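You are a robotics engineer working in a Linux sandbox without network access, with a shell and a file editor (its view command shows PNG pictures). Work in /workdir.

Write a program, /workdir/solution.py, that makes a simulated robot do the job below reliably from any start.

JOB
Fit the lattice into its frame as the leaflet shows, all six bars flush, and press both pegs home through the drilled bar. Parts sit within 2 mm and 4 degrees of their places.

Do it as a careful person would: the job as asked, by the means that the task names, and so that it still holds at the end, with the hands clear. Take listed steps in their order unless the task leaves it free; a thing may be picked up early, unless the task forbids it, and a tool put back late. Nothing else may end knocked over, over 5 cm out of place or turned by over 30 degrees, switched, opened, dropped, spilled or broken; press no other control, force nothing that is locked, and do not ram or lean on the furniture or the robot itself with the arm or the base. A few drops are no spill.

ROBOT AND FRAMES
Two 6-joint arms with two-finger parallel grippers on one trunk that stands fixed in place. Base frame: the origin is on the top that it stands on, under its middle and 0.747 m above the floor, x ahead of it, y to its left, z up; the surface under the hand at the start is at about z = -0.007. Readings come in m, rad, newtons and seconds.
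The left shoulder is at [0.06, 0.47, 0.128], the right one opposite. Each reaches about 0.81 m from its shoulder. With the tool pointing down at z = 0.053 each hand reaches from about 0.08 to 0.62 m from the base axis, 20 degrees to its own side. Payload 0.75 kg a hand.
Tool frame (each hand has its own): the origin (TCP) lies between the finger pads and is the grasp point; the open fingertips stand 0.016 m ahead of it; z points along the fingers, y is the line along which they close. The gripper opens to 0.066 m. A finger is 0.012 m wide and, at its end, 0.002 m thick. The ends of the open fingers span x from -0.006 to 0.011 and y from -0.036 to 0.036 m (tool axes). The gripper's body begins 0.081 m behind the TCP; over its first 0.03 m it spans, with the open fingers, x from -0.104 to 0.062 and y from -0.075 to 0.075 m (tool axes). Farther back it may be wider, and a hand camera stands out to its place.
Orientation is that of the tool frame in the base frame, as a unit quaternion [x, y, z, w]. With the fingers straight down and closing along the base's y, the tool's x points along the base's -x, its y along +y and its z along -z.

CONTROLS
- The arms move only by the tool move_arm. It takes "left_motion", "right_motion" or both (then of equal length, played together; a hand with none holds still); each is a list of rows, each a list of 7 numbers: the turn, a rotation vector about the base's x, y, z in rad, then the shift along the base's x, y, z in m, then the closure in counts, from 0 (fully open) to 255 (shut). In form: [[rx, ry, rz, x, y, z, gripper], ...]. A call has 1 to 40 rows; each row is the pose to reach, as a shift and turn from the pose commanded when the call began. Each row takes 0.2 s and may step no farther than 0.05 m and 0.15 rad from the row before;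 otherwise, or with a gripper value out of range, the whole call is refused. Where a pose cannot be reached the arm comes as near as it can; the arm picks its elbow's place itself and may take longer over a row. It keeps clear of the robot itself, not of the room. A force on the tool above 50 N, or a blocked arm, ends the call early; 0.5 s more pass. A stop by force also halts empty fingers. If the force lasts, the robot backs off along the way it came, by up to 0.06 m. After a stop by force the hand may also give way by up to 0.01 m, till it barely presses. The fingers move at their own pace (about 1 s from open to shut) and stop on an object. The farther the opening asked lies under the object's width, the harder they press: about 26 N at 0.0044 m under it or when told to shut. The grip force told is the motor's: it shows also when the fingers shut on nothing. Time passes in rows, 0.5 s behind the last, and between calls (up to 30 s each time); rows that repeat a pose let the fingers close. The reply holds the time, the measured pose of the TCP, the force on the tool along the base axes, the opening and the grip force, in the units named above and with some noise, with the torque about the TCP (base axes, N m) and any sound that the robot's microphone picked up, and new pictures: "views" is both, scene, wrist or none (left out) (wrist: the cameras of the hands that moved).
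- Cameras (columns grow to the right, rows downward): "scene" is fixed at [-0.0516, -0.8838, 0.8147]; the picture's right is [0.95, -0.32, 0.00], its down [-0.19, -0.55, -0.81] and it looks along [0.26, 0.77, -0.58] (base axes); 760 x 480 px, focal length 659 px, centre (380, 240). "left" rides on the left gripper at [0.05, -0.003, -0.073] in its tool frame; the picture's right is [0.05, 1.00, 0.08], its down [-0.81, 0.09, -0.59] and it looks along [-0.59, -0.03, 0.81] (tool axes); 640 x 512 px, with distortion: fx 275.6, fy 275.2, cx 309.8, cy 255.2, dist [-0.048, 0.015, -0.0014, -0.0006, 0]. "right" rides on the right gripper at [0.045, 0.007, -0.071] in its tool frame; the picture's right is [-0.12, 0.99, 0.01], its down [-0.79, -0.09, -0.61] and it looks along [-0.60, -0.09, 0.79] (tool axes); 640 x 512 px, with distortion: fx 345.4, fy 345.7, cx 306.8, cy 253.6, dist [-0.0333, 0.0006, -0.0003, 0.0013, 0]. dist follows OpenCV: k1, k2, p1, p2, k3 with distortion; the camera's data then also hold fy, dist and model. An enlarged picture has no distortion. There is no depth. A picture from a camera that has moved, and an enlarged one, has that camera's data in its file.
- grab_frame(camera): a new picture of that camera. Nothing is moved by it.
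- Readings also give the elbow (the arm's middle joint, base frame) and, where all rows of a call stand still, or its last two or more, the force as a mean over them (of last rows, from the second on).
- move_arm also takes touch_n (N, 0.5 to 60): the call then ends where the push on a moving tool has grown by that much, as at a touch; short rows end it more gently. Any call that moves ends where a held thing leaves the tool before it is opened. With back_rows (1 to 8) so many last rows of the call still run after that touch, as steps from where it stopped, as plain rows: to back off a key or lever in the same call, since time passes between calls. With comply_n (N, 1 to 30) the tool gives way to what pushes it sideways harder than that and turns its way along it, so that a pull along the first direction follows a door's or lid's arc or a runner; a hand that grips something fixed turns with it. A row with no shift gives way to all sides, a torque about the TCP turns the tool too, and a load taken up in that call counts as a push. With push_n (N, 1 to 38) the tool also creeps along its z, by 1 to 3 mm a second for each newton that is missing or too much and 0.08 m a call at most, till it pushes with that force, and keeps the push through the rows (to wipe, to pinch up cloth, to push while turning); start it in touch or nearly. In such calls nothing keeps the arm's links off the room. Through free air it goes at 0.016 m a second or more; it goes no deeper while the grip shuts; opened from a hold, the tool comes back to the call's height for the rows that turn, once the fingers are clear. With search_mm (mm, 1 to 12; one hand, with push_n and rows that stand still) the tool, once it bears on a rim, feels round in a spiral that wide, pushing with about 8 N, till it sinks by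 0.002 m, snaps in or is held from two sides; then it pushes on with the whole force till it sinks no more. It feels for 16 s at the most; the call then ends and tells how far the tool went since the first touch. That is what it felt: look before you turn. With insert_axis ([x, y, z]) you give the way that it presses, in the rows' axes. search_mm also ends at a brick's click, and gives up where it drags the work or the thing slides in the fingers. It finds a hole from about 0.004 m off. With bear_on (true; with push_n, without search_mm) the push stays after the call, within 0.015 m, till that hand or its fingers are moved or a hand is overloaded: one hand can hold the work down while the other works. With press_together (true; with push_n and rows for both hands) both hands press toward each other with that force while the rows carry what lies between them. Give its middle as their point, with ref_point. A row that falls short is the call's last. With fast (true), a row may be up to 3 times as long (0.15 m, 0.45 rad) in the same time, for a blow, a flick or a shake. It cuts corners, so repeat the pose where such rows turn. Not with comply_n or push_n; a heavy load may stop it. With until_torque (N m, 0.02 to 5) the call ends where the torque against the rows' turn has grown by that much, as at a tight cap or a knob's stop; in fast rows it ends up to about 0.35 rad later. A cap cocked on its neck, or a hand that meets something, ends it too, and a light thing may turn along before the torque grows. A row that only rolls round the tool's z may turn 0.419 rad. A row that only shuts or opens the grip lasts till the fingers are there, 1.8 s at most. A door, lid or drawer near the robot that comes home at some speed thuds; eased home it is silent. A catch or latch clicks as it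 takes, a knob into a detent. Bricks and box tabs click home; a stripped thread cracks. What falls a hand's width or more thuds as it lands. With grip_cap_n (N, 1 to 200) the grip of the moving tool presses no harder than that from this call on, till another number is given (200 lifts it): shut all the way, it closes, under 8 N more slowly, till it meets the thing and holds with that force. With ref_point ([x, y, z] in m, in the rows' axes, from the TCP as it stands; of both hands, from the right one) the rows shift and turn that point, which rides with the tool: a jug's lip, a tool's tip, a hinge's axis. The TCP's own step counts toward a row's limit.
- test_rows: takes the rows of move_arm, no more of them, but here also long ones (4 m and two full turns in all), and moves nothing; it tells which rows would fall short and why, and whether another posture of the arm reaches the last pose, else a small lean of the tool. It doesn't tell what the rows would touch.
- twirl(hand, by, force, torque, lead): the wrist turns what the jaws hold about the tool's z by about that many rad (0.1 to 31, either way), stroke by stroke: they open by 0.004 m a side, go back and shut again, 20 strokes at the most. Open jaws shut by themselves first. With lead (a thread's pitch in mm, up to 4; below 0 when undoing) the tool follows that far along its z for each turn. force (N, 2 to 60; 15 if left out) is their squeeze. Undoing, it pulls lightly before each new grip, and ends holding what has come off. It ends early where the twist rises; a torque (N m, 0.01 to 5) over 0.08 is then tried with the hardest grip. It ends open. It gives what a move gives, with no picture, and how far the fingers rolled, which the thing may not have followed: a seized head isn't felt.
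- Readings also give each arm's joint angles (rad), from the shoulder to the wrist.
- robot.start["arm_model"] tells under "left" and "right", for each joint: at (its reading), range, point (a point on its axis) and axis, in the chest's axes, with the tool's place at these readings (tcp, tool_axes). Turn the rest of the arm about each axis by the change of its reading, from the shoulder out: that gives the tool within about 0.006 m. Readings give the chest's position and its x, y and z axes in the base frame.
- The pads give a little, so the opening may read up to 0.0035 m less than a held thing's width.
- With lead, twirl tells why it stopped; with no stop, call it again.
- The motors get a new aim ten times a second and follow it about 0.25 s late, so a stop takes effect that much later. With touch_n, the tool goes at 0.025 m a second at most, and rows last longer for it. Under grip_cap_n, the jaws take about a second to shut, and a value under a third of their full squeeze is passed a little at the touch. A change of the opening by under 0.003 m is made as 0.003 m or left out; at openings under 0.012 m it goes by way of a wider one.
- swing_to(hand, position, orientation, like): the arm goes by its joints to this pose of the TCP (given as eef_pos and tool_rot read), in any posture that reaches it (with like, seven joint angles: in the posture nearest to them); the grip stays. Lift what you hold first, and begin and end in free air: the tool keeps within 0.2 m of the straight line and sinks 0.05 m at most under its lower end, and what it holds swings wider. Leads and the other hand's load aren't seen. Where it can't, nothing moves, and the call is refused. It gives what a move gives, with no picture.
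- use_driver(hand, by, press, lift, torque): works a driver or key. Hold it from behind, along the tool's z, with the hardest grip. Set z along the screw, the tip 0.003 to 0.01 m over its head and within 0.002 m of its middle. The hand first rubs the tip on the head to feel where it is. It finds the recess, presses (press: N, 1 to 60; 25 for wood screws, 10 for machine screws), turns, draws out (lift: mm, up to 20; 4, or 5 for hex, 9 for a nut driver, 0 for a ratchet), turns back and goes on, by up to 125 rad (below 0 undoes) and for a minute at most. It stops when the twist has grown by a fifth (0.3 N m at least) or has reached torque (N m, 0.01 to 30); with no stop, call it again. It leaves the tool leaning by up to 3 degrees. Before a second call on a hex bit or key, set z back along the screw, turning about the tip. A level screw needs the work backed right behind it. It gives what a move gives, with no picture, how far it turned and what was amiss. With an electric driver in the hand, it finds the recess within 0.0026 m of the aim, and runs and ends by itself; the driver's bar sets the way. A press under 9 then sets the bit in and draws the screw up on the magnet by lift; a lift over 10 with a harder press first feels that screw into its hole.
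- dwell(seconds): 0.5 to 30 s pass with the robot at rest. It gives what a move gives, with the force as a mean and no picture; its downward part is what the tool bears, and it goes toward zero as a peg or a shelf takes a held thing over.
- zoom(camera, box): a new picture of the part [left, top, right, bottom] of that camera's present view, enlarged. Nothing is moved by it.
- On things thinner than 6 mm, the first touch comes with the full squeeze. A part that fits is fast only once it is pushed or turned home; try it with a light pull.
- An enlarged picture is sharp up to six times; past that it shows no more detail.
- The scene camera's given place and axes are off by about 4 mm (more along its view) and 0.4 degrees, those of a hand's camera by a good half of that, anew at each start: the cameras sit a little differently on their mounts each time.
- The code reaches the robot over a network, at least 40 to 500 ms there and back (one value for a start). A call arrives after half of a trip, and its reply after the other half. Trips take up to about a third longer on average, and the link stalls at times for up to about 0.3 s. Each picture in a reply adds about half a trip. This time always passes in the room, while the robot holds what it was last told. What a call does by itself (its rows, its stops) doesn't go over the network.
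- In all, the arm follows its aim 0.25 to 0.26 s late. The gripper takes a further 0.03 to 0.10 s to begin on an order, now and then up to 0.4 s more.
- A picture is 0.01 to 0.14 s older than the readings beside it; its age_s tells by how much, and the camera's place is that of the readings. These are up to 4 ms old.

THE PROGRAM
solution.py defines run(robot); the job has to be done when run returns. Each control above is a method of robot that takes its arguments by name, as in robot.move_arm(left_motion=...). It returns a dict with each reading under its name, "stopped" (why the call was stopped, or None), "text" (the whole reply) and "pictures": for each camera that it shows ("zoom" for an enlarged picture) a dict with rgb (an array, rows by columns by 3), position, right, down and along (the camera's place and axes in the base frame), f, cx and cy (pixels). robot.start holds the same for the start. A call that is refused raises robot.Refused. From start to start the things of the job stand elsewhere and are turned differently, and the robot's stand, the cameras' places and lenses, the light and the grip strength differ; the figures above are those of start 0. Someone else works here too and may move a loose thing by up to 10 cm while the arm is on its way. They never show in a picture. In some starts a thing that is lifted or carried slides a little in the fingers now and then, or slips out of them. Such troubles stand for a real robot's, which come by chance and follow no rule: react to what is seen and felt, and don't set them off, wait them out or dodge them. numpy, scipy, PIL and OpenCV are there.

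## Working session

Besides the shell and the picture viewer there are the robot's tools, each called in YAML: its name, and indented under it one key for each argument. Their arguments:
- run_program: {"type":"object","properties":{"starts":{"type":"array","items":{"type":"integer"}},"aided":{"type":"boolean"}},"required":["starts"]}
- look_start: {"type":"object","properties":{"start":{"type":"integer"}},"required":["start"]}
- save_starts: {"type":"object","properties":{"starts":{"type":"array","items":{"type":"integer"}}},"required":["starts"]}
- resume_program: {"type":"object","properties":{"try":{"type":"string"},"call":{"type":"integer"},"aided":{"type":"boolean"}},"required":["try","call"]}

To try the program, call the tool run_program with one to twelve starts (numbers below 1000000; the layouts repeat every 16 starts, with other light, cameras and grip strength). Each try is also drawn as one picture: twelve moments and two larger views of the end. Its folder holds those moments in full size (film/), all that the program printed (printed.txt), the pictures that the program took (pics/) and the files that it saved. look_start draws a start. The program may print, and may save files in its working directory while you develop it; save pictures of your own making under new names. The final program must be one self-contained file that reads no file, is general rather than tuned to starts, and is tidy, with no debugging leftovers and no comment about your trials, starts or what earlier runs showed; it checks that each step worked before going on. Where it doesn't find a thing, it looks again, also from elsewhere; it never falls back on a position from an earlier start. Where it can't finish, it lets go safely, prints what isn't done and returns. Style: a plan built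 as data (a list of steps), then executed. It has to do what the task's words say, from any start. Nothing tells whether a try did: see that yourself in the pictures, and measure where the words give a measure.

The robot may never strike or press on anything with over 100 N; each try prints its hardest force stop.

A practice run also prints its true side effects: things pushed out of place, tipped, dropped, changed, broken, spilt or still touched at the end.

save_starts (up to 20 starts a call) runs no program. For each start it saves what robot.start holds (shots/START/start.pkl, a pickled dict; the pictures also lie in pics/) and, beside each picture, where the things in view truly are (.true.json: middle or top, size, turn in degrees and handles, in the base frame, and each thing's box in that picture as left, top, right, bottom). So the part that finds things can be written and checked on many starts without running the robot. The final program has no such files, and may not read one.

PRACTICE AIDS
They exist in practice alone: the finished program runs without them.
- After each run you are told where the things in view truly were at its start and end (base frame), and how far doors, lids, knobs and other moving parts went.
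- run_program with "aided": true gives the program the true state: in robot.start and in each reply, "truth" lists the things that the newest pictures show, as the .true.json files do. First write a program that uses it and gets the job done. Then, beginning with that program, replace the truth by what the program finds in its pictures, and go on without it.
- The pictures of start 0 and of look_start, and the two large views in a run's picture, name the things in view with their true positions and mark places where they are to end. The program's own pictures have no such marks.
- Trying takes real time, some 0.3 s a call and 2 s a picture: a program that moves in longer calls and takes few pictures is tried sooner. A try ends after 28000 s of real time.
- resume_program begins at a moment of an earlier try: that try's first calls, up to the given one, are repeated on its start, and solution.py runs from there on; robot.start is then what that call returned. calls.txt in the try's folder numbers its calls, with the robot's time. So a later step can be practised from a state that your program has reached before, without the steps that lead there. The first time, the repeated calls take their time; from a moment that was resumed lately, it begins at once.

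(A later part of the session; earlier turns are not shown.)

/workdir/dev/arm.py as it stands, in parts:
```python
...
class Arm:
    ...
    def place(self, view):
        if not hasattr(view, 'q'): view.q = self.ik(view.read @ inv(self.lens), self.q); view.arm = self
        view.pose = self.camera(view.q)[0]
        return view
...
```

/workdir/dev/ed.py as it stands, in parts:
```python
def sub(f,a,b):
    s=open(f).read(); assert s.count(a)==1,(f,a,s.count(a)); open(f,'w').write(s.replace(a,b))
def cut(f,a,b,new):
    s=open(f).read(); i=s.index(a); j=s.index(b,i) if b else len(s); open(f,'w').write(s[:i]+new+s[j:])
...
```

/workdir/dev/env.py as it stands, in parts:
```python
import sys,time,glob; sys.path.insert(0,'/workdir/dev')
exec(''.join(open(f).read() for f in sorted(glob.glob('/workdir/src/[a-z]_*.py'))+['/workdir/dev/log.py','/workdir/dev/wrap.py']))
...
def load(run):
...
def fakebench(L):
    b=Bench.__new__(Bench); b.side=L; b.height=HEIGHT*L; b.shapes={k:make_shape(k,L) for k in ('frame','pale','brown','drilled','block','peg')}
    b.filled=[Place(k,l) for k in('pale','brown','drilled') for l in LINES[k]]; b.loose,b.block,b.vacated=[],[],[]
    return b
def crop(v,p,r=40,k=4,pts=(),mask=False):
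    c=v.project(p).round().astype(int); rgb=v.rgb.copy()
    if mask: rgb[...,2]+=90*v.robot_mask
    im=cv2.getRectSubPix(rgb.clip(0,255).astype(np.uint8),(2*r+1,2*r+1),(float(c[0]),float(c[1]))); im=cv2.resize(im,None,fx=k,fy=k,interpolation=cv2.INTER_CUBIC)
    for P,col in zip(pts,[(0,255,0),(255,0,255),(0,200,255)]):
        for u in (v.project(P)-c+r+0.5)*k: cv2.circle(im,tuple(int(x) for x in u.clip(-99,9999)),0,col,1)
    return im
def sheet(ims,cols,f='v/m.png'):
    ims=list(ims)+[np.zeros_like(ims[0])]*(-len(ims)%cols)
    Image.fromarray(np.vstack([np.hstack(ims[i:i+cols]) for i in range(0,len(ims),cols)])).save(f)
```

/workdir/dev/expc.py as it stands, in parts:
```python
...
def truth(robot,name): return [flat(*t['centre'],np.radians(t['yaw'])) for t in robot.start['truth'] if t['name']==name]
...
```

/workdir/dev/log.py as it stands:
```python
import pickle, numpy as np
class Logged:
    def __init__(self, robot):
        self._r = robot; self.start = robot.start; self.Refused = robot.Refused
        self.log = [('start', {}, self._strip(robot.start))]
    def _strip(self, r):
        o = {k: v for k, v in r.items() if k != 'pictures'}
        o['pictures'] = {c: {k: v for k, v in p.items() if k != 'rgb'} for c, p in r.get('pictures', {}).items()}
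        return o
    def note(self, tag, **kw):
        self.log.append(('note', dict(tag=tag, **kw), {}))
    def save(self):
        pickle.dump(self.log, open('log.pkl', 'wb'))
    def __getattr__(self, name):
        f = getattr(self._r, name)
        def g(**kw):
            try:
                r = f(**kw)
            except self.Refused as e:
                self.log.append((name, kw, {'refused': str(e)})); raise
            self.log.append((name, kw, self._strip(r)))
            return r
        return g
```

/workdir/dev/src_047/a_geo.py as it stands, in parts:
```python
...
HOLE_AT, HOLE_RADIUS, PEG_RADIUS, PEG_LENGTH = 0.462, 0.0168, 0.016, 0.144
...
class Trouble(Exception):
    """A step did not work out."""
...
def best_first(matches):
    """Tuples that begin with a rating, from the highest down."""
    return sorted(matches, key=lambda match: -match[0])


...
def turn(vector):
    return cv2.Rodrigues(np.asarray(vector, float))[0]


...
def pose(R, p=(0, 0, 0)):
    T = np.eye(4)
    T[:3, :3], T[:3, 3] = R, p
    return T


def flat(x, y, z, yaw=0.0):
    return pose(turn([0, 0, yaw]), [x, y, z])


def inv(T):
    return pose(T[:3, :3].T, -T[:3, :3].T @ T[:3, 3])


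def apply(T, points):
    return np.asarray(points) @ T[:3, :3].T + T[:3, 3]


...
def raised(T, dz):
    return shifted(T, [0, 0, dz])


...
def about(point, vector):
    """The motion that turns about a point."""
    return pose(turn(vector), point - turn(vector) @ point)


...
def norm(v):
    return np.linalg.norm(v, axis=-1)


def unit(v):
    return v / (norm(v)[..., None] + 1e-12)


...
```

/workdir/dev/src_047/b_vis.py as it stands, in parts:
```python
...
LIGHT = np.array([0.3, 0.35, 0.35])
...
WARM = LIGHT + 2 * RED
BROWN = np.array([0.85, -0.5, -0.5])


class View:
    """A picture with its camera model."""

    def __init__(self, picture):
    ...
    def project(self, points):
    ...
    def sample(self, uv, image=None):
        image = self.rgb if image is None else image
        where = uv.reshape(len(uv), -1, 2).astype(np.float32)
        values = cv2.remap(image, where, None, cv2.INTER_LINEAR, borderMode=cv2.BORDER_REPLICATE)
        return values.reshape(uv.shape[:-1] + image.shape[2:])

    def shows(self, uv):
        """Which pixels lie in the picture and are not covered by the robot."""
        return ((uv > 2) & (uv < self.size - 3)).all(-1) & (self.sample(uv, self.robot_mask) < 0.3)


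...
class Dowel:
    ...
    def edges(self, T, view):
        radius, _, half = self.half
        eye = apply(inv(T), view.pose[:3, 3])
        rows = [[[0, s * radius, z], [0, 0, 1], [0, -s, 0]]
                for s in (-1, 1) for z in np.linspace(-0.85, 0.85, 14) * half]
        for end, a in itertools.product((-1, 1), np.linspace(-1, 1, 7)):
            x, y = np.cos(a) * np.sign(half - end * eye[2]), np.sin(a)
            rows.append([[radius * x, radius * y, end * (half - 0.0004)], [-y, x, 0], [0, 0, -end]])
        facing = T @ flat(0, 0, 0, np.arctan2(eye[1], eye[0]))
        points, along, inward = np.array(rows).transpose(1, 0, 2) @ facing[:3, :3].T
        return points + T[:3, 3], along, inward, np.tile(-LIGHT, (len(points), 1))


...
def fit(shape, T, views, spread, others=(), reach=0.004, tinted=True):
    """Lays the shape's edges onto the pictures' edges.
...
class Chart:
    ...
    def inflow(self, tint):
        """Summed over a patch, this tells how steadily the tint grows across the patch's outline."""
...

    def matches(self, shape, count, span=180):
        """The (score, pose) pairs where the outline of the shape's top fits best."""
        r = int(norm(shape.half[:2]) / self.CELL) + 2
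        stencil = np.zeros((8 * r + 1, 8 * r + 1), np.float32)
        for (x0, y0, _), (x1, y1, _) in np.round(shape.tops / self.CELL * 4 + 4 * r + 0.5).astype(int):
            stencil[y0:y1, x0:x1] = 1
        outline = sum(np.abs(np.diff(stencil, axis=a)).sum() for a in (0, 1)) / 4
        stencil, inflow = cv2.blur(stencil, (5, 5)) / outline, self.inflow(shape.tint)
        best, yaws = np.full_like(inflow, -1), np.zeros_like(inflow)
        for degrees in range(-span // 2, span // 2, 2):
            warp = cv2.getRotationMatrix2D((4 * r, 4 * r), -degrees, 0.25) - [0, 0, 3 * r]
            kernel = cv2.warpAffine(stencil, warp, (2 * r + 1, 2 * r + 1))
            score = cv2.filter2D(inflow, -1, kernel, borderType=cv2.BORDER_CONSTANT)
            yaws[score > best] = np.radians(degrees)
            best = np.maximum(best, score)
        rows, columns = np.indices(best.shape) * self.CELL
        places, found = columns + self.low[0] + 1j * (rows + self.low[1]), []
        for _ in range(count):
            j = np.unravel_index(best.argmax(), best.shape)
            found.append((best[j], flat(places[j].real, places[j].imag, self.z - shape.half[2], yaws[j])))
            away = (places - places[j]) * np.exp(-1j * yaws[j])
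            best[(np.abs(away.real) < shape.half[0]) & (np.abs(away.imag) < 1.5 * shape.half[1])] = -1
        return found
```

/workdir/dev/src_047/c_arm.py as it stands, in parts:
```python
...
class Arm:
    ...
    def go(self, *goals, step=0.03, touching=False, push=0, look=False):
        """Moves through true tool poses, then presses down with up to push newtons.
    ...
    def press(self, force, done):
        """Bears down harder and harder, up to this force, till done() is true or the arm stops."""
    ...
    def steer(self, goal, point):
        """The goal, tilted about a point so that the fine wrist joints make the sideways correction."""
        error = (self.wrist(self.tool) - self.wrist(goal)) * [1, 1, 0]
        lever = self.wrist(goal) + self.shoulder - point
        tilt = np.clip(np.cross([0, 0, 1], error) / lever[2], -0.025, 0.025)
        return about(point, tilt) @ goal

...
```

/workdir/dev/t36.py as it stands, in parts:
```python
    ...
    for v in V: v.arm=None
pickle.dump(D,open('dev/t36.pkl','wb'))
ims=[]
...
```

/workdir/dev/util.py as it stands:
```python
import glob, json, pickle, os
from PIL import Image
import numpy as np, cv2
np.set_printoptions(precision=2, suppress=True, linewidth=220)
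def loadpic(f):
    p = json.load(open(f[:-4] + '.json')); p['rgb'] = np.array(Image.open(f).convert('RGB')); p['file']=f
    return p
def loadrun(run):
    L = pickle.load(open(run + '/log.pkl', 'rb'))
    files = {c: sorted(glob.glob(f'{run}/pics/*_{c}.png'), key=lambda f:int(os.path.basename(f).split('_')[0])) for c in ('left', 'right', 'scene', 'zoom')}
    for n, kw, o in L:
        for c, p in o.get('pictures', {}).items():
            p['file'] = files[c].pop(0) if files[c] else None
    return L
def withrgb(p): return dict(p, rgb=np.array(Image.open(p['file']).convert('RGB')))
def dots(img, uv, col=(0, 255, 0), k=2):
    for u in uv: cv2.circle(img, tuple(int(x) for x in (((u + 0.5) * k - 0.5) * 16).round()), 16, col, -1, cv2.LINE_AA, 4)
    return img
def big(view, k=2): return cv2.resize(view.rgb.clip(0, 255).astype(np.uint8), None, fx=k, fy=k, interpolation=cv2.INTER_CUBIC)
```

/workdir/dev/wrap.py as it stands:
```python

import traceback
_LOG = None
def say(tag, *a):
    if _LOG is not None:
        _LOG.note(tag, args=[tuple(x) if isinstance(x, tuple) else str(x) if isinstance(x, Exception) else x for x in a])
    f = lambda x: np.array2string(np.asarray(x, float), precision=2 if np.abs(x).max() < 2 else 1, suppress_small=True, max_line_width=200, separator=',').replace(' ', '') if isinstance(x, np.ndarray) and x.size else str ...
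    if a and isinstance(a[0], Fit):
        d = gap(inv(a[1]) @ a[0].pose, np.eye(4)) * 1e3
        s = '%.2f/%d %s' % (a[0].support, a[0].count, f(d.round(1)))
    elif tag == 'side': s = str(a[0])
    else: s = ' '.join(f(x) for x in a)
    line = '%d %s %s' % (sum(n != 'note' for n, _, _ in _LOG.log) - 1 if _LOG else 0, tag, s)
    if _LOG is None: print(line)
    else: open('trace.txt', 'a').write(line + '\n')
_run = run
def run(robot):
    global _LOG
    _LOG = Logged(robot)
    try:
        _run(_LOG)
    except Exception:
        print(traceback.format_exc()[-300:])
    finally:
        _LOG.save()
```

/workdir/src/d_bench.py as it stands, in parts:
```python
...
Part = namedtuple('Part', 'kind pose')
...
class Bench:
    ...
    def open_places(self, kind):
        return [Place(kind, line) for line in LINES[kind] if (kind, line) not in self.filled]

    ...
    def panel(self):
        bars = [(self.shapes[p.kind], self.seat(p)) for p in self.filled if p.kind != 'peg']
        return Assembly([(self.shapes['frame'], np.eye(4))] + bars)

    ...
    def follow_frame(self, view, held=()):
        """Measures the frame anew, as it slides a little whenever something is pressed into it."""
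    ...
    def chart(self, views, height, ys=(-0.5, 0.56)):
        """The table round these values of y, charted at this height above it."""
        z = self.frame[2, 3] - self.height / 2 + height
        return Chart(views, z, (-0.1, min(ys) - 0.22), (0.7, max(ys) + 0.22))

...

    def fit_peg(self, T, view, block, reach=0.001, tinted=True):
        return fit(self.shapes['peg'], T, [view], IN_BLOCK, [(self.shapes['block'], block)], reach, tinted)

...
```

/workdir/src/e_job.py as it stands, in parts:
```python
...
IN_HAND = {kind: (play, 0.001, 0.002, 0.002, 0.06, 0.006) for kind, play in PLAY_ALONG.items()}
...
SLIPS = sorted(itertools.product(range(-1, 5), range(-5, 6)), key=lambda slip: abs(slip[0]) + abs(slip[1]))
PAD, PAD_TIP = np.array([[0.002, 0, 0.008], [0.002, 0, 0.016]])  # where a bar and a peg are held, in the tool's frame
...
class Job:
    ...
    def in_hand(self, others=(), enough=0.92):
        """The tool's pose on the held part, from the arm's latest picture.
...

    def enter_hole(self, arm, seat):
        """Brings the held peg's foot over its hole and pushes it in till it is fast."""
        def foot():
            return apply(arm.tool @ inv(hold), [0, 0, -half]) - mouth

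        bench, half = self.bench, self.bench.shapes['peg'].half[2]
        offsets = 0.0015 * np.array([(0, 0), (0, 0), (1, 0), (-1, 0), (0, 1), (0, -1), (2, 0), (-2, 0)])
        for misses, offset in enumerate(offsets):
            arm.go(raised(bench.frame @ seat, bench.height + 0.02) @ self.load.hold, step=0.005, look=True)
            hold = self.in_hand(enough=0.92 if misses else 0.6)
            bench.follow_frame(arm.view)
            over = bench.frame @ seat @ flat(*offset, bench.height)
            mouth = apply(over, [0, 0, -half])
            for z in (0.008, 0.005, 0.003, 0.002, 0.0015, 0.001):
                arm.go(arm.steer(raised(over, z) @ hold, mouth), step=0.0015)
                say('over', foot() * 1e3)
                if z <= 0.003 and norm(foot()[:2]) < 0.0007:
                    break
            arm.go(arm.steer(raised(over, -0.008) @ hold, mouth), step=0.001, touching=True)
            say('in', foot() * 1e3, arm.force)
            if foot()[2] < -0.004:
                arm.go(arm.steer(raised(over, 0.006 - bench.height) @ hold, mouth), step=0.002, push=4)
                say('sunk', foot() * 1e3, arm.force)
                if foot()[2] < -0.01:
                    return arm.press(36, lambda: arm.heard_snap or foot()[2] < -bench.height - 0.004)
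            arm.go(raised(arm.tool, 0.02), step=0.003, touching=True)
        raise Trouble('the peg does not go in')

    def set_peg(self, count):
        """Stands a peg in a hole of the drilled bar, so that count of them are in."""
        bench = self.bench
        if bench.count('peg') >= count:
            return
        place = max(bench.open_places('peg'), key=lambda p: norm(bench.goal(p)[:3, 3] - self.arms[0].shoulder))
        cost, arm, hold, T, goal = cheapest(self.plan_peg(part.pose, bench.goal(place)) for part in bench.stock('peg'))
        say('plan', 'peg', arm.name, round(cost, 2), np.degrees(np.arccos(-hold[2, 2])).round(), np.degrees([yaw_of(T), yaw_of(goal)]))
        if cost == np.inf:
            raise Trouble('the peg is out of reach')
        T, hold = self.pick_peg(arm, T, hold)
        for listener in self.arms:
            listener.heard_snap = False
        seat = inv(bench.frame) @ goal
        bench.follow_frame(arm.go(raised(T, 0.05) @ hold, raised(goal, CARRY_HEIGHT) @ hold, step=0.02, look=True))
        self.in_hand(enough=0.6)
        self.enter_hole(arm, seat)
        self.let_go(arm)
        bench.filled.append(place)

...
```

View /workdir/v/m.png

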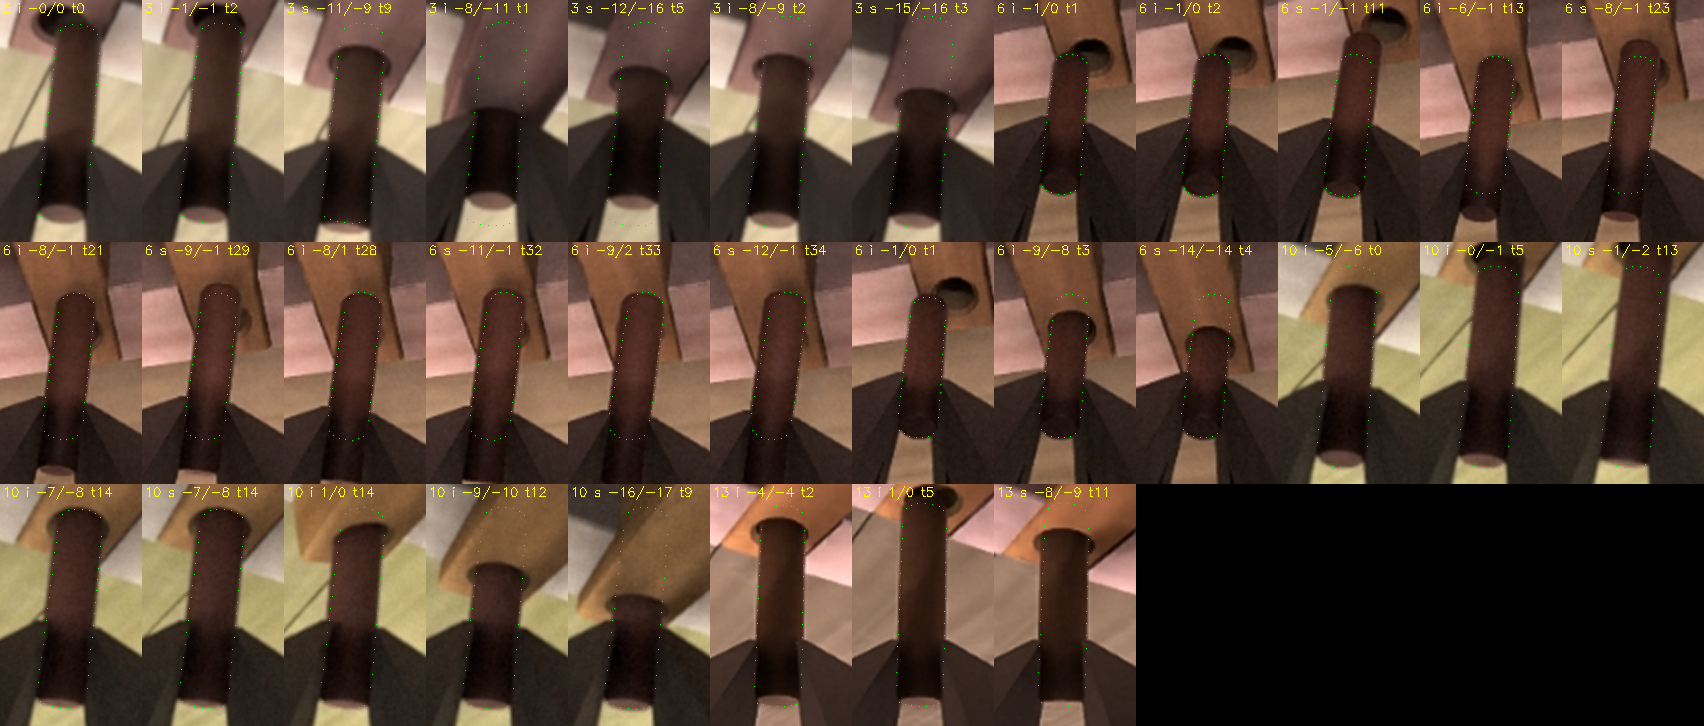

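```bash
cd /workdir && cat > dev/t37.py <<'EOF'
from env import *
D=pickle.load(open('dev/t36.pkl','rb'))
class Dowel2(Dowel):
    NS,NC=14,14
    def edges(self, T, view):
        radius, _, half = self.half
        eye = apply(inv(T), view.pose[:3, 3])
        rows = [[[0, s * radius, z], [0, 0, 1], [0, -s, 0]]
                for s in (-1, 1) for z in np.linspace(-0.85, 0.85, self.NS) * half]
        for end, a in itertools.product((-1, 1), np.linspace(-1, 1, self.NC)):
            x, y = np.cos(a) * np.sign(half - end * eye[2]), np.sin(a)
            rows.append([[radius * x, radius * y, end * (half - 0.0004)], [-y, x, 0], [0, 0, -end]])
        facing = T @ flat(0, 0, 0, np.arctan2(eye[1], eye[0]))
        points, along, inward = np.array(rows).transpose(1, 0, 2) @ facing[:3, :3].T
        return points + T[:3, 3], along, inward, np.tile(-LIGHT, (len(points), 1))
for d in D:
    if d['foot'][2]>-3.5: continue
    b=fakebench(d['L']); sh=Dowel2(PEG_RADIUS*d['L'],PEG_LENGTH*d['L']); out=''
    for tinted in (False,True):
        R=[]
        for slide,pivot in SLIPS:
            guess=d['tool']@about(PAD_TIP,[0,0.08*pivot,0])@inv(d['hold'])@flat(0,0,0.004*slide)
            f=fit(sh,guess,[d['view']],IN_HAND['peg'],[(b.panel(),d['frame'])],0.003,tinted=tinted)
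            R.append((f.support*(1-0.02*(abs(slide)+abs(pivot))),f,slide,pivot))
        r,f,sl,pv=best_first(R)[0]
        out+=' | %.2f/%d (0: %.2f) s%d p%2d foot %5.1f tilt %2.0f'%(f.support,f.count,R[0][1].support,sl,pv,(apply(f.pose,[0,0,-sh.half[2]])-d['mouth'])[2]*1e3,np.degrees(np.arccos(f.pose[2,2])))
    print('%2d %d %-4s bel %5.1f true %3.0f t%2d'%(d['s'],d['call'],d['tag'],d['foot'][2],d['true'],d['tilt']),out)
EOF
time python3 dev/t37.py
```

```text
 2 138 in   bel  -9.5 true -10 t 7  | 0.97/33 (0: 0.97) s0 p 0 foot  -9.2 tilt  1 | 0.97/33 (0: 0.94) s0 p-1 foot  -9.1 tilt  5
 2 139 sunk bel -21.7 true -22 t 3  | 1.00/24 (0: 0.96) s1 p 0 foot -20.4 tilt  1 | 1.00/22 (0: 0.92) s-1 p-2 foot -22.6 tilt  9
 3 165 sunk bel -10.6 true  -9 t 9  | 1.00/36 (0: 0.82) s1 p 1 foot  -8.4 tilt  3 | 1.00/36 (0: 0.82) s1 p 1 foot  -8.4 tilt  3
 3 173 in   bel  -8.3 true -11 t 1  | 0.82/28 (0: 0.76) s0 p-2 foot -10.3 tilt 10 | 0.82/28 (0: 0.76) s0 p-2 foot -10.3 tilt 10
 3 174 sunk bel -12.4 true -16 t 5  | 1.00/30 (0: 1.00) s0 p 0 foot -15.0 tilt  1 | 1.00/30 (0: 1.00) s0 p 0 foot -15.0 tilt  1
 3 183 in   bel  -8.5 true  -9 t 2  | 1.00/36 (0: 1.00) s0 p 0 foot  -8.4 tilt  2 | 1.00/36 (0: 1.00) s0 p 0 foot  -8.4 tilt  2
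 3 184 sunk bel -15.3 true -16 t 3  | 1.00/30 (0: 1.00) s0 p 0 foot -15.3 tilt  1 | 1.00/30 (0: 1.00) s0 p 0 foot -15.3 tilt  1
 4 140 in   bel  -5.8 true  -5 t 1  | 0.97/37 (0: 0.97) s0 p 0 foot  -5.8 tilt  1 | 0.97/37 (0: 0.97) s0 p 0 foot  -5.8 tilt  1
 4 141 sunk bel -15.4 true -15 t 3  | 0.93/26 (0: 0.89) s0 p 1 foot -15.5 tilt  5 | 0.93/26 (0: 0.89) s0 p 1 foot -15.5 tilt  5
 5 146 in   bel  -7.8 true  -9 t 1  | 0.97/34 (0: 0.94) s1 p 0 foot  -5.8 tilt  1 | 0.86/31 (0: 0.86) s0 p 0 foot  -6.1 tilt  1
 5 147 sunk bel -14.4 true -15 t 1  | 1.00/28 (0: 0.93) s0 p 2 foot -13.7 tilt  9 | 1.00/28 (0: 0.93) s0 p 2 foot -13.7 tilt  9
 6 169 in   bel  -6.0 true  -1 t13  | 0.93/52 (0: 0.78) s1 p 2 foot   1.2 tilt 11 | 0.93/52 (0: 0.55) s1 p 2 foot   1.2 tilt 11
 6 170 sunk bel  -7.8 true  -1 t23  | 0.98/55 (0: 0.36) s2 p 4 foot   1.3 tilt 19 | 0.93/39 (0: 0.39) s2 p 2 foot  -0.7 tilt  8
 6 179 in   bel  -7.5 true  -1 t21  | 1.00/56 (0: 0.56) s2 p 3 foot   2.3 tilt 17 | 0.98/55 (0: 0.56) s2 p 3 foot   2.3 tilt 17
 6 180 sunk bel  -9.3 true  -1 t29  | 0.98/41 (0: 0.50) s2 p 3 foot  -1.0 tilt 14 | 0.98/41 (0: 0.53) s2 p 3 foot  -1.0 tilt 14
 6 189 in   bel  -7.8 true   1 t28  | 0.98/55 (0: 0.53) s1 p 5 foot   3.3 tilt 23 | 0.98/55 (0: 0.53) s1 p 5 foot   3.3 tilt 23
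 6 190 sunk bel -10.8 true  -1 t32  | 0.98/41 (0: 0.53) s2 p 3 foot  -0.8 tilt 13 | 0.95/40 (0: 0.47) s2 p 2 foot  -1.2 tilt  8
 6 196 in   bel  -8.6 true   2 t33  | 0.96/54 (0: 0.59) s1 p 5 foot   4.2 tilt 24 | 0.96/54 (0: 0.49) s1 p 5 foot   4.2 tilt 24
 6 197 sunk bel -12.0 true  -1 t34  | 0.93/39 (0: 0.57) s3 p 1 foot  -1.0 tilt  4 | 0.93/39 (0: 0.44) s3 p 1 foot  -1.0 tilt  4
 6 259 in   bel  -8.6 true  -8 t 3  | 0.94/34 (0: 0.94) s0 p 0 foot  -8.3 tilt  0 | 0.94/34 (0: 0.94) s0 p 0 foot  -8.3 tilt  0
 6 260 sunk bel -13.6 true -14 t 4  | 0.90/27 (0: 0.90) s0 p 0 foot -13.3 tilt  0 | 0.90/27 (0: 0.90) s0 p 0 foot -13.3 tilt  0
 8 157 in   bel  -6.4 true  -7 t 2  | 1.00/36 (0: 0.95) s0 p 2 foot  -5.3 tilt 10 | 0.97/35 (0: 0.89) s0 p 2 foot  -5.3 tilt 10
 8 158 sunk bel -20.3 true -21 t 3  | 0.96/24 (0: 0.92) s0 p-1 foot -20.1 tilt  4 | 0.92/23 (0: 0.88) s0 p 1 foot -19.7 tilt  5
 9 139 in   bel  -9.4 true -10 t 3  | 1.00/34 (0: 1.00) s0 p 0 foot  -9.2 tilt  1 | 1.00/34 (0: 1.00) s0 p 0 foot  -9.2 tilt  1
 9 140 sunk bel -15.6 true -16 t 2  | 1.00/28 (0: 1.00) s0 p 0 foot -15.3 tilt  1 | 1.00/28 (0: 1.00) s0 p 0 foot -15.3 tilt  1
10 156 in   bel  -4.6 true  -6 t 0  | 0.97/39 (0: 0.93) s0 p 1 foot  -4.3 tilt  5 | 0.95/38 (0: 0.90) s0 p 1 foot  -4.3 tilt  5
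10 172 in   bel  -7.0 true  -8 t14  | 0.97/37 (0: 0.97) s0 p 0 foot  -7.0 tilt  1 | 0.97/37 (0: 0.97) s0 p 0 foot  -7.0 tilt  1
10 173 sunk bel  -7.2 true  -8 t14  | 0.97/35 (0: 0.97) s0 p 0 foot  -7.3 tilt  2 | 0.97/35 (0: 0.97) s0 p 0 foot  -7.3 tilt  2
10 188 in   bel  -9.0 true -10 t12  | 0.92/33 (0: 0.89) s0 p-1 foot  -8.9 tilt  3 | 0.92/33 (0: 0.89) s0 p-1 foot  -8.9 tilt  3
10 189 sunk bel -16.3 true -17 t 9  | 0.93/28 (0: 0.93) s0 p 0 foot -16.1 tilt  1 | 0.93/28 (0: 0.93) s0 p 0 foot -16.1 tilt  1
11 185 sunk bel -20.1 true -15 t 4  | 1.00/24 (0: 0.57) s1 p 1 foot -15.9 tilt  5 | 0.96/23 (0: 0.67) s1 p 1 foot -15.9 tilt  5
12 144 sunk bel -16.2 true -16 t 4  | 0.96/27 (0: 0.96) s0 p 0 foot -15.9 tilt  1 | 0.96/27 (0: 0.96) s0 p 0 foot -15.9 tilt  1
13 141 in   bel  -3.6 true  -4 t 2  | 0.97/37 (0: 0.93) s-1 p 1 foot  -5.1 tilt  5 | 0.97/37 (0: 0.93) s-1 p 1 foot  -5.1 tilt  5
13 150 sunk bel  -8.3 true  -9 t11  | 1.00/34 (0: 1.00) s0 p 0 foot  -8.9 tilt  2 | 1.00/34 (0: 1.00) s0 p 0 foot  -8.9 tilt  2
14 142 in   bel  -6.4 true  -5 t 1  | 0.86/31 (0: 0.82) s-1 p 0 foot  -8.0 tilt  1 | 0.74/28 (0: 0.74) s0 p 0 foot  -6.2 tilt  0
14 143 sunk bel -18.3 true -18 t 3  | 0.92/24 (0: 0.89) s-1 p 0 foot -20.2 tilt  1 | 0.78/21 (0: 0.71) s0 p 1 foot -18.4 tilt  4
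real	0m59.957s
user	0m58.490s
sys	0m0.330s
```

```bash
cd /workdir && cat runs/046*/trace.txt | awk '$2=="held"{split($3,a,"/"); print int(a[2]/20)*20}' | sort -n | uniq -c | tr '\n' ';'; cat > /tmp/e1.py <<'EOF'
import sys; sys.path.insert(0,'/workdir/dev'); from ed import *
sub(B,"np.linspace(-1, 1, 7)):\n            x, y = np.cos(a) * np.sign","np.linspace(-1, 1, 14)):\n            x, y = np.cos(a) * np.sign")
cut(J,"    def enter_hole(self, arm, seat):","    def set_peg(self, count):",'''    def enter_hole(self, arm, seat):
        """Brings the held peg's foot over its hole and pushes it in till it is fast.

        On the rim the peg gives way in the fingers, so the hand's height alone does not tell that it is in.
        Once it is in, it is never drawn back: it would lift the panel.
        """
        def foot():
            return apply(arm.tool @ inv(self.load.hold), [0, 0, -half]) - mouth

        def enters(depth, step, push):
            goal = arm.steer(raised(over, -depth) @ hold, mouth)
            arm.go(goal, step=step, touching=True, push=push, look=True)
            say('in', foot() * 1e3, arm.force, hold, bench.frame, mouth)
            self.in_hand([(bench.panel(), bench.frame)])
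            say('seen', foot() * 1e3)
            return foot()[2] < -0.003

        bench, half = self.bench, self.bench.shapes['peg'].half[2]
        offsets = 0.0015 * np.array([(0, 0), (0, 0), (1, 0), (-1, 0), (0, 1), (0, -1), (2, 0), (-2, 0)])
        for misses, offset in enumerate(offsets):
            arm.go(raised(bench.frame @ seat, bench.height + 0.02) @ self.load.hold, step=0.005, look=True)
            hold = self.in_hand(enough=0.92 if misses else 0.7)
            bench.follow_frame(arm.view)
            over = bench.frame @ seat @ flat(*offset, bench.height)
            mouth = apply(over, [0, 0, -half])
            for z in (0.008, 0.005, 0.003, 0.002, 0.0015, 0.001):
                arm.go(arm.steer(raised(over, z) @ hold, mouth), step=0.0015)
                say('over', foot() * 1e3)
                if z <= 0.003 and norm(foot()[:2]) < 0.0007:
                    break
            if enters(0.008, 0.001, 0) and enters(bench.height - 0.006, 0.002, 4):
                if foot()[2] < -0.01:
                    arm.press(36, lambda: arm.heard_snap or foot()[2] < -bench.height - 0.004)
                return
            arm.go(raised(arm.tool, 0.02), step=0.003, touching=True)
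        raise Trouble('the peg does not go in')

''')
EOF
python3 /tmp/e1.py; cat dev/ed.py; grep -n "def set_peg" -B3 src/e_job.py
cat > dev/t38.py <<'EOF'
from env import *
D=[]
for run in sys.argv[2:]:
    job,V=load(run); truth={}; k=-1; fr=None; blk=None
    for n,kw,o in job.log:
        if n!='note':
            k+=1; t=o.get('truth') or []; truth[k]=t if isinstance(t,list) else t['things']
        elif kw['tag'] in('frame','refound'): fr=kw['args'][0][0]
    pegs={}; blk=None
    for kk in range(k-25,k+1):
        for x in truth[kk]:
            if x['name']=='dark peg': pegs[tuple(x['centre'])]=x
            if x['name']=='lattice frame': tf=x
            if x['name']=='peg block': blk=x
    drop=[i for i,v in enumerate(V) if any(n['tag']=='dropped' for n in v.notes)]
    close=V[drop[0]+1:drop[0]+5] if drop else []
    off=fr[:3,3]-tf['centre']
    for v in V: v.arm=v.arm.name
    D.append(dict(run=run,close=close,scan=V[-10:],frame=fr,L=job.L,off=off,pegs=list(pegs.values()),block=blk))
    print(run,(off*1e3).round(),[(x['centre'],x['tilt'],x['yaw']) for x in pegs.values()],V[drop[0]].notes[-1]['args'][0].round(3) if drop else '')
pickle.dump(D,open(sys.argv[1],'wb'))
EOF
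python3 dev/t38.py dev/t38.pkl runs/053_start{2,3,4,5,6,8,9,10,11,12,13,14}
cat > dev/t39.py <<'EOF'
from env import *
D=pickle.load(open('dev/t38.pkl','rb')); ims=[]
for d in D:
    p=max(d['pegs'],key=lambda x:x['tilt']+1e3*x['centre'][2]); c=p['centre']+d['off']
    sc=sorted(d['scan'],key=lambda v:norm(v.pose[:3,3]-c)-v.shows(v.project(c[None]))[0])[:3]
    for v in sc+(d['close'][1:3] or sc[:2]): ims.append(crop(v,c,31,3))
sheet(ims,10)
EOF
python3 dev/t39.py
```

```text
      1 80;     15 100;     35 120;     44 140;     54 160;     11 180;      2 200;def sub(f,a,b):
    s=open(f).read(); assert s.count(a)==1,(f,a,s.count(a)); open(f,'w').write(s.replace(a,b))
def cut(f,a,b,new):
    s=open(f).read(); i=s.index(a); j=s.index(b,i) if b else len(s); open(f,'w').write(s[:i]+new+s[j:])
A,B,C,D,J=['/workdir/src/'+x for x in ('a_geo.py','b_vis.py','c_arm.py','d_bench.py','e_job.py')]
530-            arm.go(raised(arm.tool, 0.02), step=0.003, touching=True)
531-        raise Trouble('the peg does not go in')
532-
533:    def set_peg(self, count):
runs/053_start2 [-4.  4.  1.] [([0.286, -0.094, 0.016], 3, -178.0), ([0.246, 0.363, 0.024], 0, -109.0), ([0.247, 0.364, 0.024], 1, -109.0), ([0.245, 0.364, 0.053], 1, -109.0), ([0.241, 0.324, 0.075], 1, -115.0), ([0.229, 0.304, 0.0], 90, -33.0)] [0.23 0.3  0.01]
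runs/053_start3 [ 3. -4.  1.] [([0.341, -0.111, 0.015], 1, -19.0), ([0.338, 0.34, 0.023], 0, 135.0), ([0.337, 0.34, 0.052], 0, 135.0), ([0.316, 0.248, 0.075], 1, 122.0), ([0.343, 0.257, -0.001], 90, 112.0)] [0.32 0.21 0.01]
runs/053_start4 [7. 1. 0.] [([0.101, 0.305, 0.018], 1, -60.0), ([0.226, -0.098, 0.011], 3, -84.0), ([0.103, 0.306, 0.047], 1, -60.0), ([0.105, 0.298, 0.067], 1, -60.0), ([0.113, 0.351, -0.004], 90, -89.0), ([0.113, 0.354, -0.004], 90, -89.0)] [0.12 0.27 0.  ]
runs/053_start5 [ 2.  0. -2.] [([0.278, 0.271, 0.025], 0, 60.0), ([0.426, -0.051, 0.017], 3, -145.0), ([0.276, 0.269, 0.025], 1, 60.0), ([0.276, 0.271, 0.052], 1, 60.0), ([0.265, 0.225, 0.075], 1, 55.0), ([0.253, 0.207, 0.006], 75, 104.0), ([0.252, 0.205, 0.002], 90, 141.0)] [0.27 0.19 0.01]
runs/053_start6 [-3.  1.  3.] [([0.3, 0.468, 0.015], 90, 90.0), ([0.34, 0.168, 0.01], 2, 52.0)] 
runs/053_start8 [-3. -3.  3.] [([0.267, -0.207, 0.017], 2, 93.0), ([0.454, 0.228, 0.025], 0, 89.0), ([0.454, 0.227, 0.025], 0, 89.0), ([0.452, 0.227, 0.054], 0, 89.0), ([0.394, 0.125, 0.077], 0, 76.0), ([0.417, 0.139, 0.002], 90, 121.0)] [0.38 0.1  0.01]
runs/053_start9 [-3. -4. -1.] [([0.326, -0.045, 0.012], 1, -18.0), ([0.371, 0.45, 0.02], 0, 148.0), ([0.371, 0.449, 0.02], 1, 148.0), ([0.372, 0.45, 0.049], 0, 148.0), ([0.368, 0.444, 0.069], 0, 146.0), ([0.368, 0.445, 0.03], 3, 139.0), ([0.368, 0.444, 0.03], 0, 139.0)] [0.36 0.42 0.  ]
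runs/053_start10 [-3.  0. -1.] [([0.334, -0.123, 0.015], 2, 160.0), ([0.442, 0.327, 0.024], 1, 142.0), ([0.442, 0.328, 0.052], 1, 142.0), ([0.437, 0.32, 0.073], 1, 140.0), ([0.437, 0.32, 0.035], 0, 135.0)] [0.42 0.3  0.01]
runs/053_start11 [-1. -2.  1.] [([0.058, 0.34, 0.022], 0, -173.0), ([0.217, 0.135, -0.001], 90, 86.0)] 
runs/053_start12 [-5. -2.  3.] [([0.272, 0.185, 0.011], 2, -137.0), ([0.229, 0.182, 0.007], 43, 124.0)] 
runs/053_start13 [1. 3. 1.] [([0.317, -0.186, 0.056], 14, -22.0), ([0.344, 0.233, 0.021], 31, 102.0), ([0.318, -0.185, 0.081], 16, -21.0), ([0.307, 0.25, 0.085], 16, 50.0), ([0.307, 0.255, 0.054], 16, 50.0), ([0.307, 0.255, 0.037], 16, 50.0), ([0.307, 0.254, 0.03], 16, 50.0), ([0.311, 0.253, 0.027], 22, 48.0), ([0.346, 0.232, 0.021], 31, 103.0), ([0.302, 0.279, 0.015], 90, -44.0)] 
runs/053_start14 [ 4. -1. -1.] [([0.319, 0.011, 0.015], 3, 43.0), ([0.307, 0.377, 0.023], 1, 104.0), ([0.306, 0.378, 0.052], 1, 104.0), ([0.232, 0.246, 0.074], 1, 66.0), ([0.228, 0.216, -0.001], 90, 172.0)] [0.23 0.23 0.01]
```

View /workdir/v/m.png

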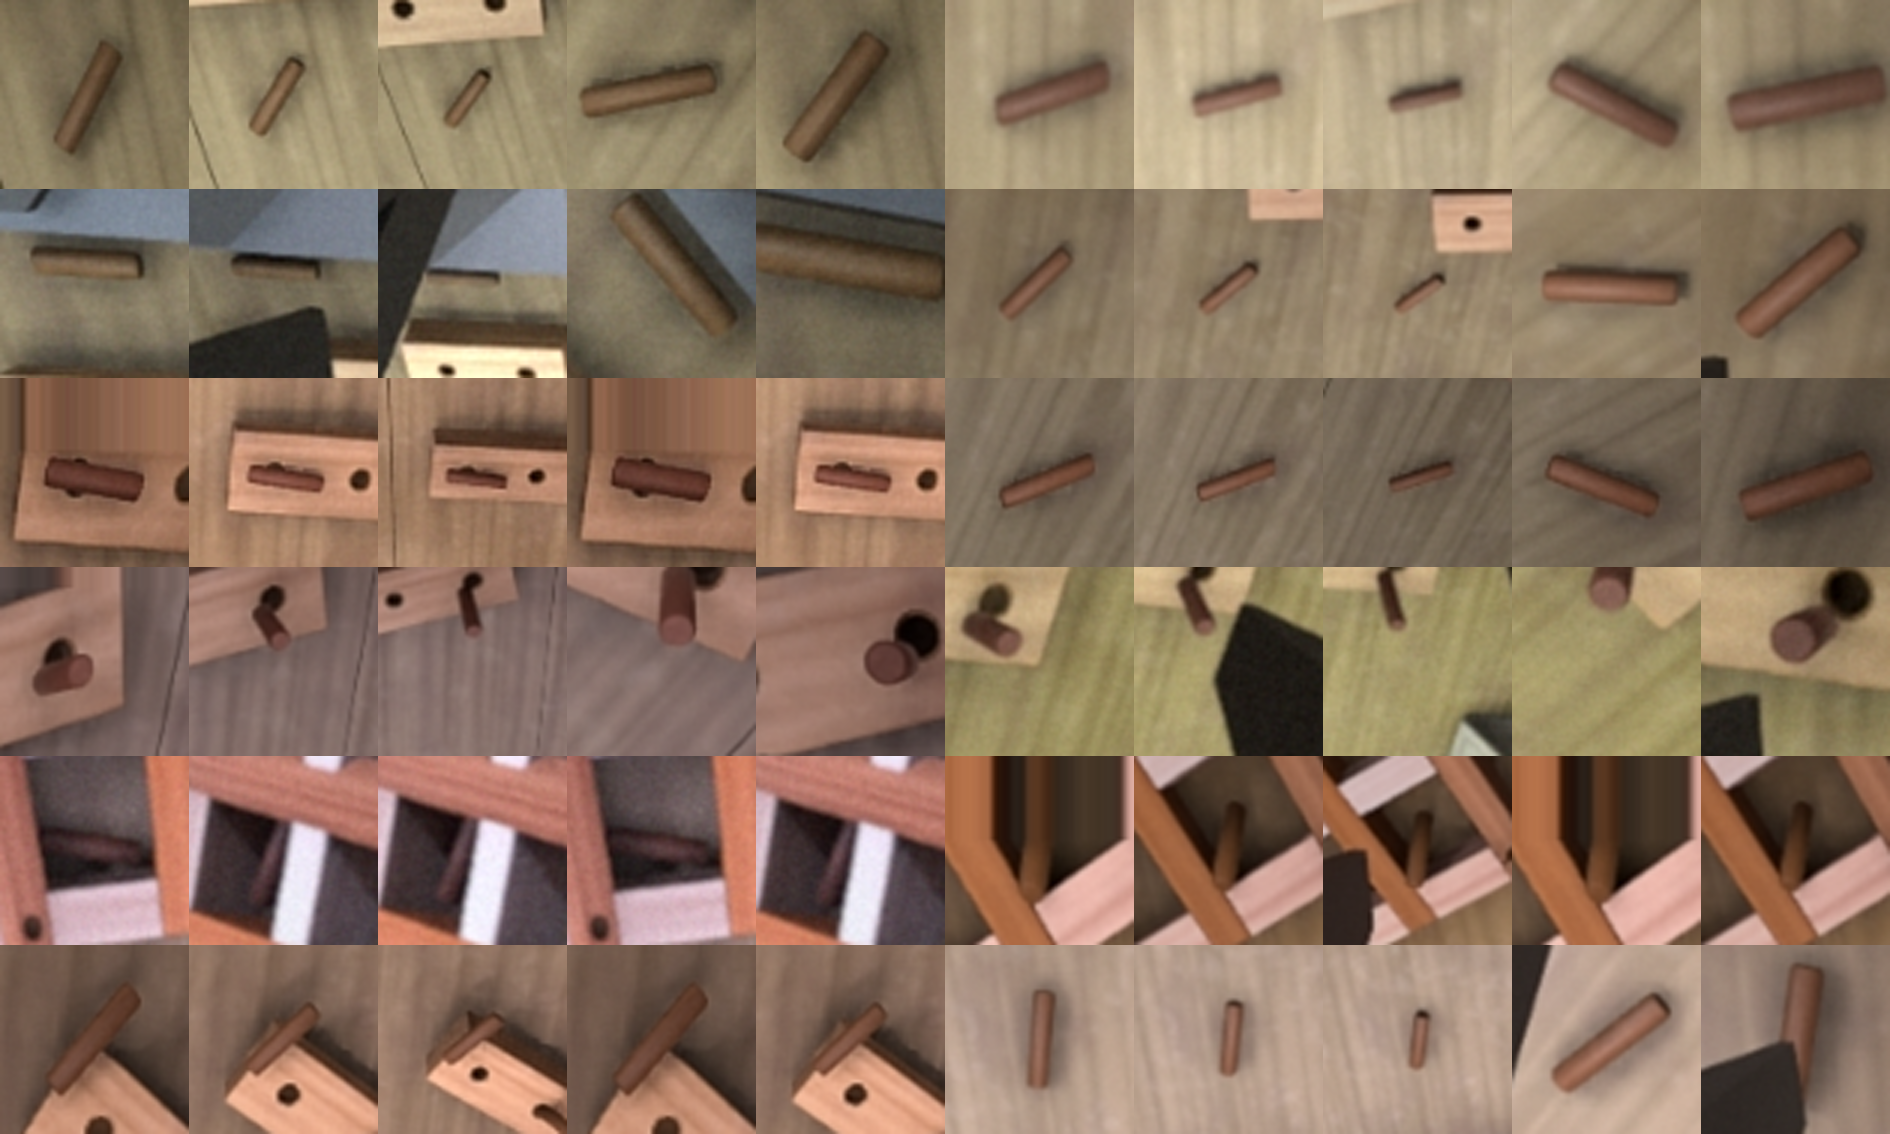

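```bash
cd /workdir && cat > /tmp/e2.py <<'EOF'
import sys; sys.path.insert(0,'/workdir/dev'); from ed import *
sub(B,'''        return points + T[:3, 3], along, inward, np.tile(-LIGHT, (len(points), 1))
''','''        return points + T[:3, 3], along, inward, np.tile(-LIGHT, (len(points), 1))

    def contrast(self, middles, axes, views):
        """For each middle and axis, how steadily a dowel there looks browner than what lies beside and beyond it."""
        radius, _, half = self.half
        total, weights = np.zeros(len(middles)), np.full(len(middles), 0.2)
        for view in views:
            rays = unit(view.pose[:3, 3] - middles)
            for batch in np.array_split(np.flatnonzero(rays[:, 2] > 0.6), len(middles) // 30000 + 1):
                if len(batch):
                    across = unit(np.cross(axes[batch], rays[batch]))
                    basis = np.stack([half * axes[batch], radius * across, radius * np.cross(rays[batch], across)], 1)
                    uv = view.project(middles[batch, None] + DOWEL_PROBES @ basis)
                    inner, *outer = np.split(np.log(view.sample(uv) + 12) @ BROWN, 3, axis=1)
                    weight = rays[batch, 2] ** 2 * (view.shows(uv).mean(1) > 0.5)
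                    total[batch] += weight * np.tanh((inner - np.maximum(*outer)) / 0.06).mean(1)
                    weights[batch] += weight
        return total / weights

    def search(self, middles, views):
        """Where a dowel shows best, lying any way near one of these points: (contrast, pose)."""
        random = np.random.default_rng(0)
        middles = np.repeat(middles, 200, axis=0)
        axes = unit(random.normal(size=middles.shape))
        for scatter, keep in ((0.002, 300), (0.0015, 100), (0.001, 30), (0.0007, 10), (0.0004, 3), (0, 1)):
            contrast = self.contrast(middles, axes, views)
            best = np.repeat(np.argsort(-contrast)[:keep], 100)
            middles = random.normal(middles[best], scatter)
            axes = unit(random.normal(axes[best], scatter / self.half[2]))
        x, y, z = axes[0] * np.sign(axes[0, 2])
        return contrast.max(), pose(turn([0, 0, np.arctan2(y, x)]) @ turn([0, np.arccos(z), 0]), middles[0])
''')
sub(B,'''BROWN = np.array([0.85, -0.5, -0.5])
''','''BROWN = np.array([0.85, -0.5, -0.5])
# Points on a dowel, then two beside or beyond each: along it in half lengths, across it and past its ends in radii.
DOWEL_PROBES = np.concatenate([[(along, 1.6 * s, 0) for along in np.linspace(-0.8, 0.8, 5)]
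                               + [(end * (1 if s else 0.9), 0.5 * s, end * abs(s)) for end in (-1, 1)]
                               for s in (0, -1, 1)])
''')
sub(D,'''    def fit_peg(self, T, view, block''','''    def search_stray_peg(self, views):
        """The likeliest pose of a peg that is neither in the block nor in the panel: (contrast, pose)."""
        known = [part.pose for part in self.loose + self.mistaken]
        known += [self.goal(place) for place in self.filled if place.kind == 'peg']
        spots = np.concatenate([self.chart(views, height, self.kit_ys).spots(BROWN, 200)
                                for height in np.arange(0.004, 0.04, 0.008)])
        clear = [spot for spot in spots if all(norm(spot - T[:3, 3]) > 0.02 for T in known)]
        return self.shapes['peg'].search(clear, views)

    def fit_peg(self, T, view, block''')
sub(B,'''    def matches(self, shape, count, span=180):''','''    def spots(self, tint, count):
        """The middles of the small patches that stand out most by the tint."""
        score = cv2.GaussianBlur(self.inflow(tint), (0, 0), 1.2)
        score *= score == cv2.dilate(score, np.ones((3, 3)))
        rows, columns = np.unravel_index(np.argsort(-score, axis=None)[:count], score.shape)
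        return np.c_[columns, rows, np.zeros(count)] * self.CELL + [*self.low, self.z]

    def matches(self, shape, count, span=180):''')
EOF
python3 /tmp/e2.py; cat > dev/t40.py <<'EOF'
from env import *
D=sum([pickle.load(open(f,'rb')) for f in sys.argv[1:]],[]); ims=[]
for d in D:
    p=max(d['pegs'][-2:],key=lambda x:x['tilt']+1e3*x['centre'][2]) if not d['close'] else d['pegs'][-1]; c=p['centre']+d['off']
    b=fakebench(d['L']); b.frame=d['frame']; b.kit_ys=[-0.35,0.45]; b.mistaken=[]
    for x in d['pegs']:
        for pl in b.open_places('peg'):
            if norm(x['centre']+d['off']-b.goal(pl)[:3,3])<0.008: b.filled.append(pl)
    if d['run'].endswith('053_start11'): b.loose=[Part('peg',flat(*(d['pegs'][0]['centre']+d['off'])))]
    t=time.time(); s,T=b.search_stray_peg(d['scan']); t=time.time()-t
    s1,T1=b.shapes['peg'].search(c+np.random.normal(size=(30,3))*0.004,d['scan'])
    b.mistaken=[Part('peg',T1)]; s2,T2=b.search_stray_peg(d['scan'])
    out='%s %.0fs %.2f err %s tilt %.0f/%d | local %.2f | next %.2f %s'%(d['run'][5:],t,s,((T[:3,3]-c)*1e3).round(),np.degrees(np.arccos(T[2,2])),p['tilt'],s1,s2,T2[:3,3].round(3))
    if d['close']:
        s3,T3=b.shapes['peg'].search(T[:3,3]+np.random.normal(size=(30,3))*0.004,d['close']); out+=' | close %.2f %s %.0f'%(s3,((T3[:3,3]-c)*1e3).round(),np.degrees(np.arccos(T3[2,2])))
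    print(out,flush=True)
    for S in (T,T2):
        v=sorted(d['scan'],key=lambda v:norm(v.pose[:3,3]-S[:3,3])-v.shows(v.project(S[None,:3,3]))[0])[0]
        ims.append(crop(v,S[:3,3],35,3,[b.shapes['peg'].edges(S,v)[0]]))
sheet(ims,8)
EOF
timeout 570 python3 dev/t40.py dev/t38.pkl
```

```text
053_start2 6s 0.92 err [  92. -726.   15.] tilt 38/90 | local 0.92 | next 0.92 [ 0.32 -0.41  0.01] | close 0.00 [  92. -717.    9.] 33
053_start3 7s 0.95 err [ 3.  1. -0.] tilt 89/90 | local 0.95 | next 0.90 [ 0.37 -0.5   0.01] | close 0.94 [4. 2. 2.] 84
053_start4 7s 0.90 err [ 26. -45.  15.] tilt 35/90 | local 0.89 | next 0.90 [0.14 0.31 0.01] | close 0.85 [ 27. -48.  12.] 13
053_start5 6s 0.89 err [ 120. -720.   14.] tilt 33/90 | local 0.73 | next 0.89 [ 0.36 -0.44  0.01] | close 0.00 [ 115. -716.   10.] 33
053_start6 6s 0.90 err [  43. -736.   12.] tilt 28/90 | local 0.92 | next 0.89 [0.14 0.54 0.01]
053_start8 6s 0.94 err [-187. -306.   19.] tilt 89/90 | local 0.95 | next 0.94 [ 0.23 -0.17  0.02] | close 0.00 [-188. -300.   20.] 33
053_start9 6s 0.92 err [ 5.  3. -6.] tilt 25/0 | local 0.92 | next 0.91 [ 0.42 -0.36  0.01] | close 0.88 [ 4.  2. -4.] 21
053_start10 7s 0.91 err [  5.   4. -28.] tilt 38/0 | local 0.90 | next 0.91 [0.44 0.32 0.01] | close 0.82 [ -0.   2. -20.] 9
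053_start11 6s 0.94 err [-102.  159.   14.] tilt 85/90 | local 0.40 | next 0.94 [0.11 0.29 0.01]
053_start12 6s 0.90 err [  75. -628.    1.] tilt 20/43 | local 0.70 | next 0.91 [0.22 0.38 0.01]
053_start13 6s 0.94 err [ 43. -47.   6.] tilt 36/90 | local 0.74 | next 0.94 [0.35 0.23 0.02]
053_start14 6s 0.95 err [1. 1. 0.] tilt 90/90 | local 0.95 | next 0.91 [ 0.34 -0.35  0.02] | close 0.94 [ 2.  1. -4.] 90
```

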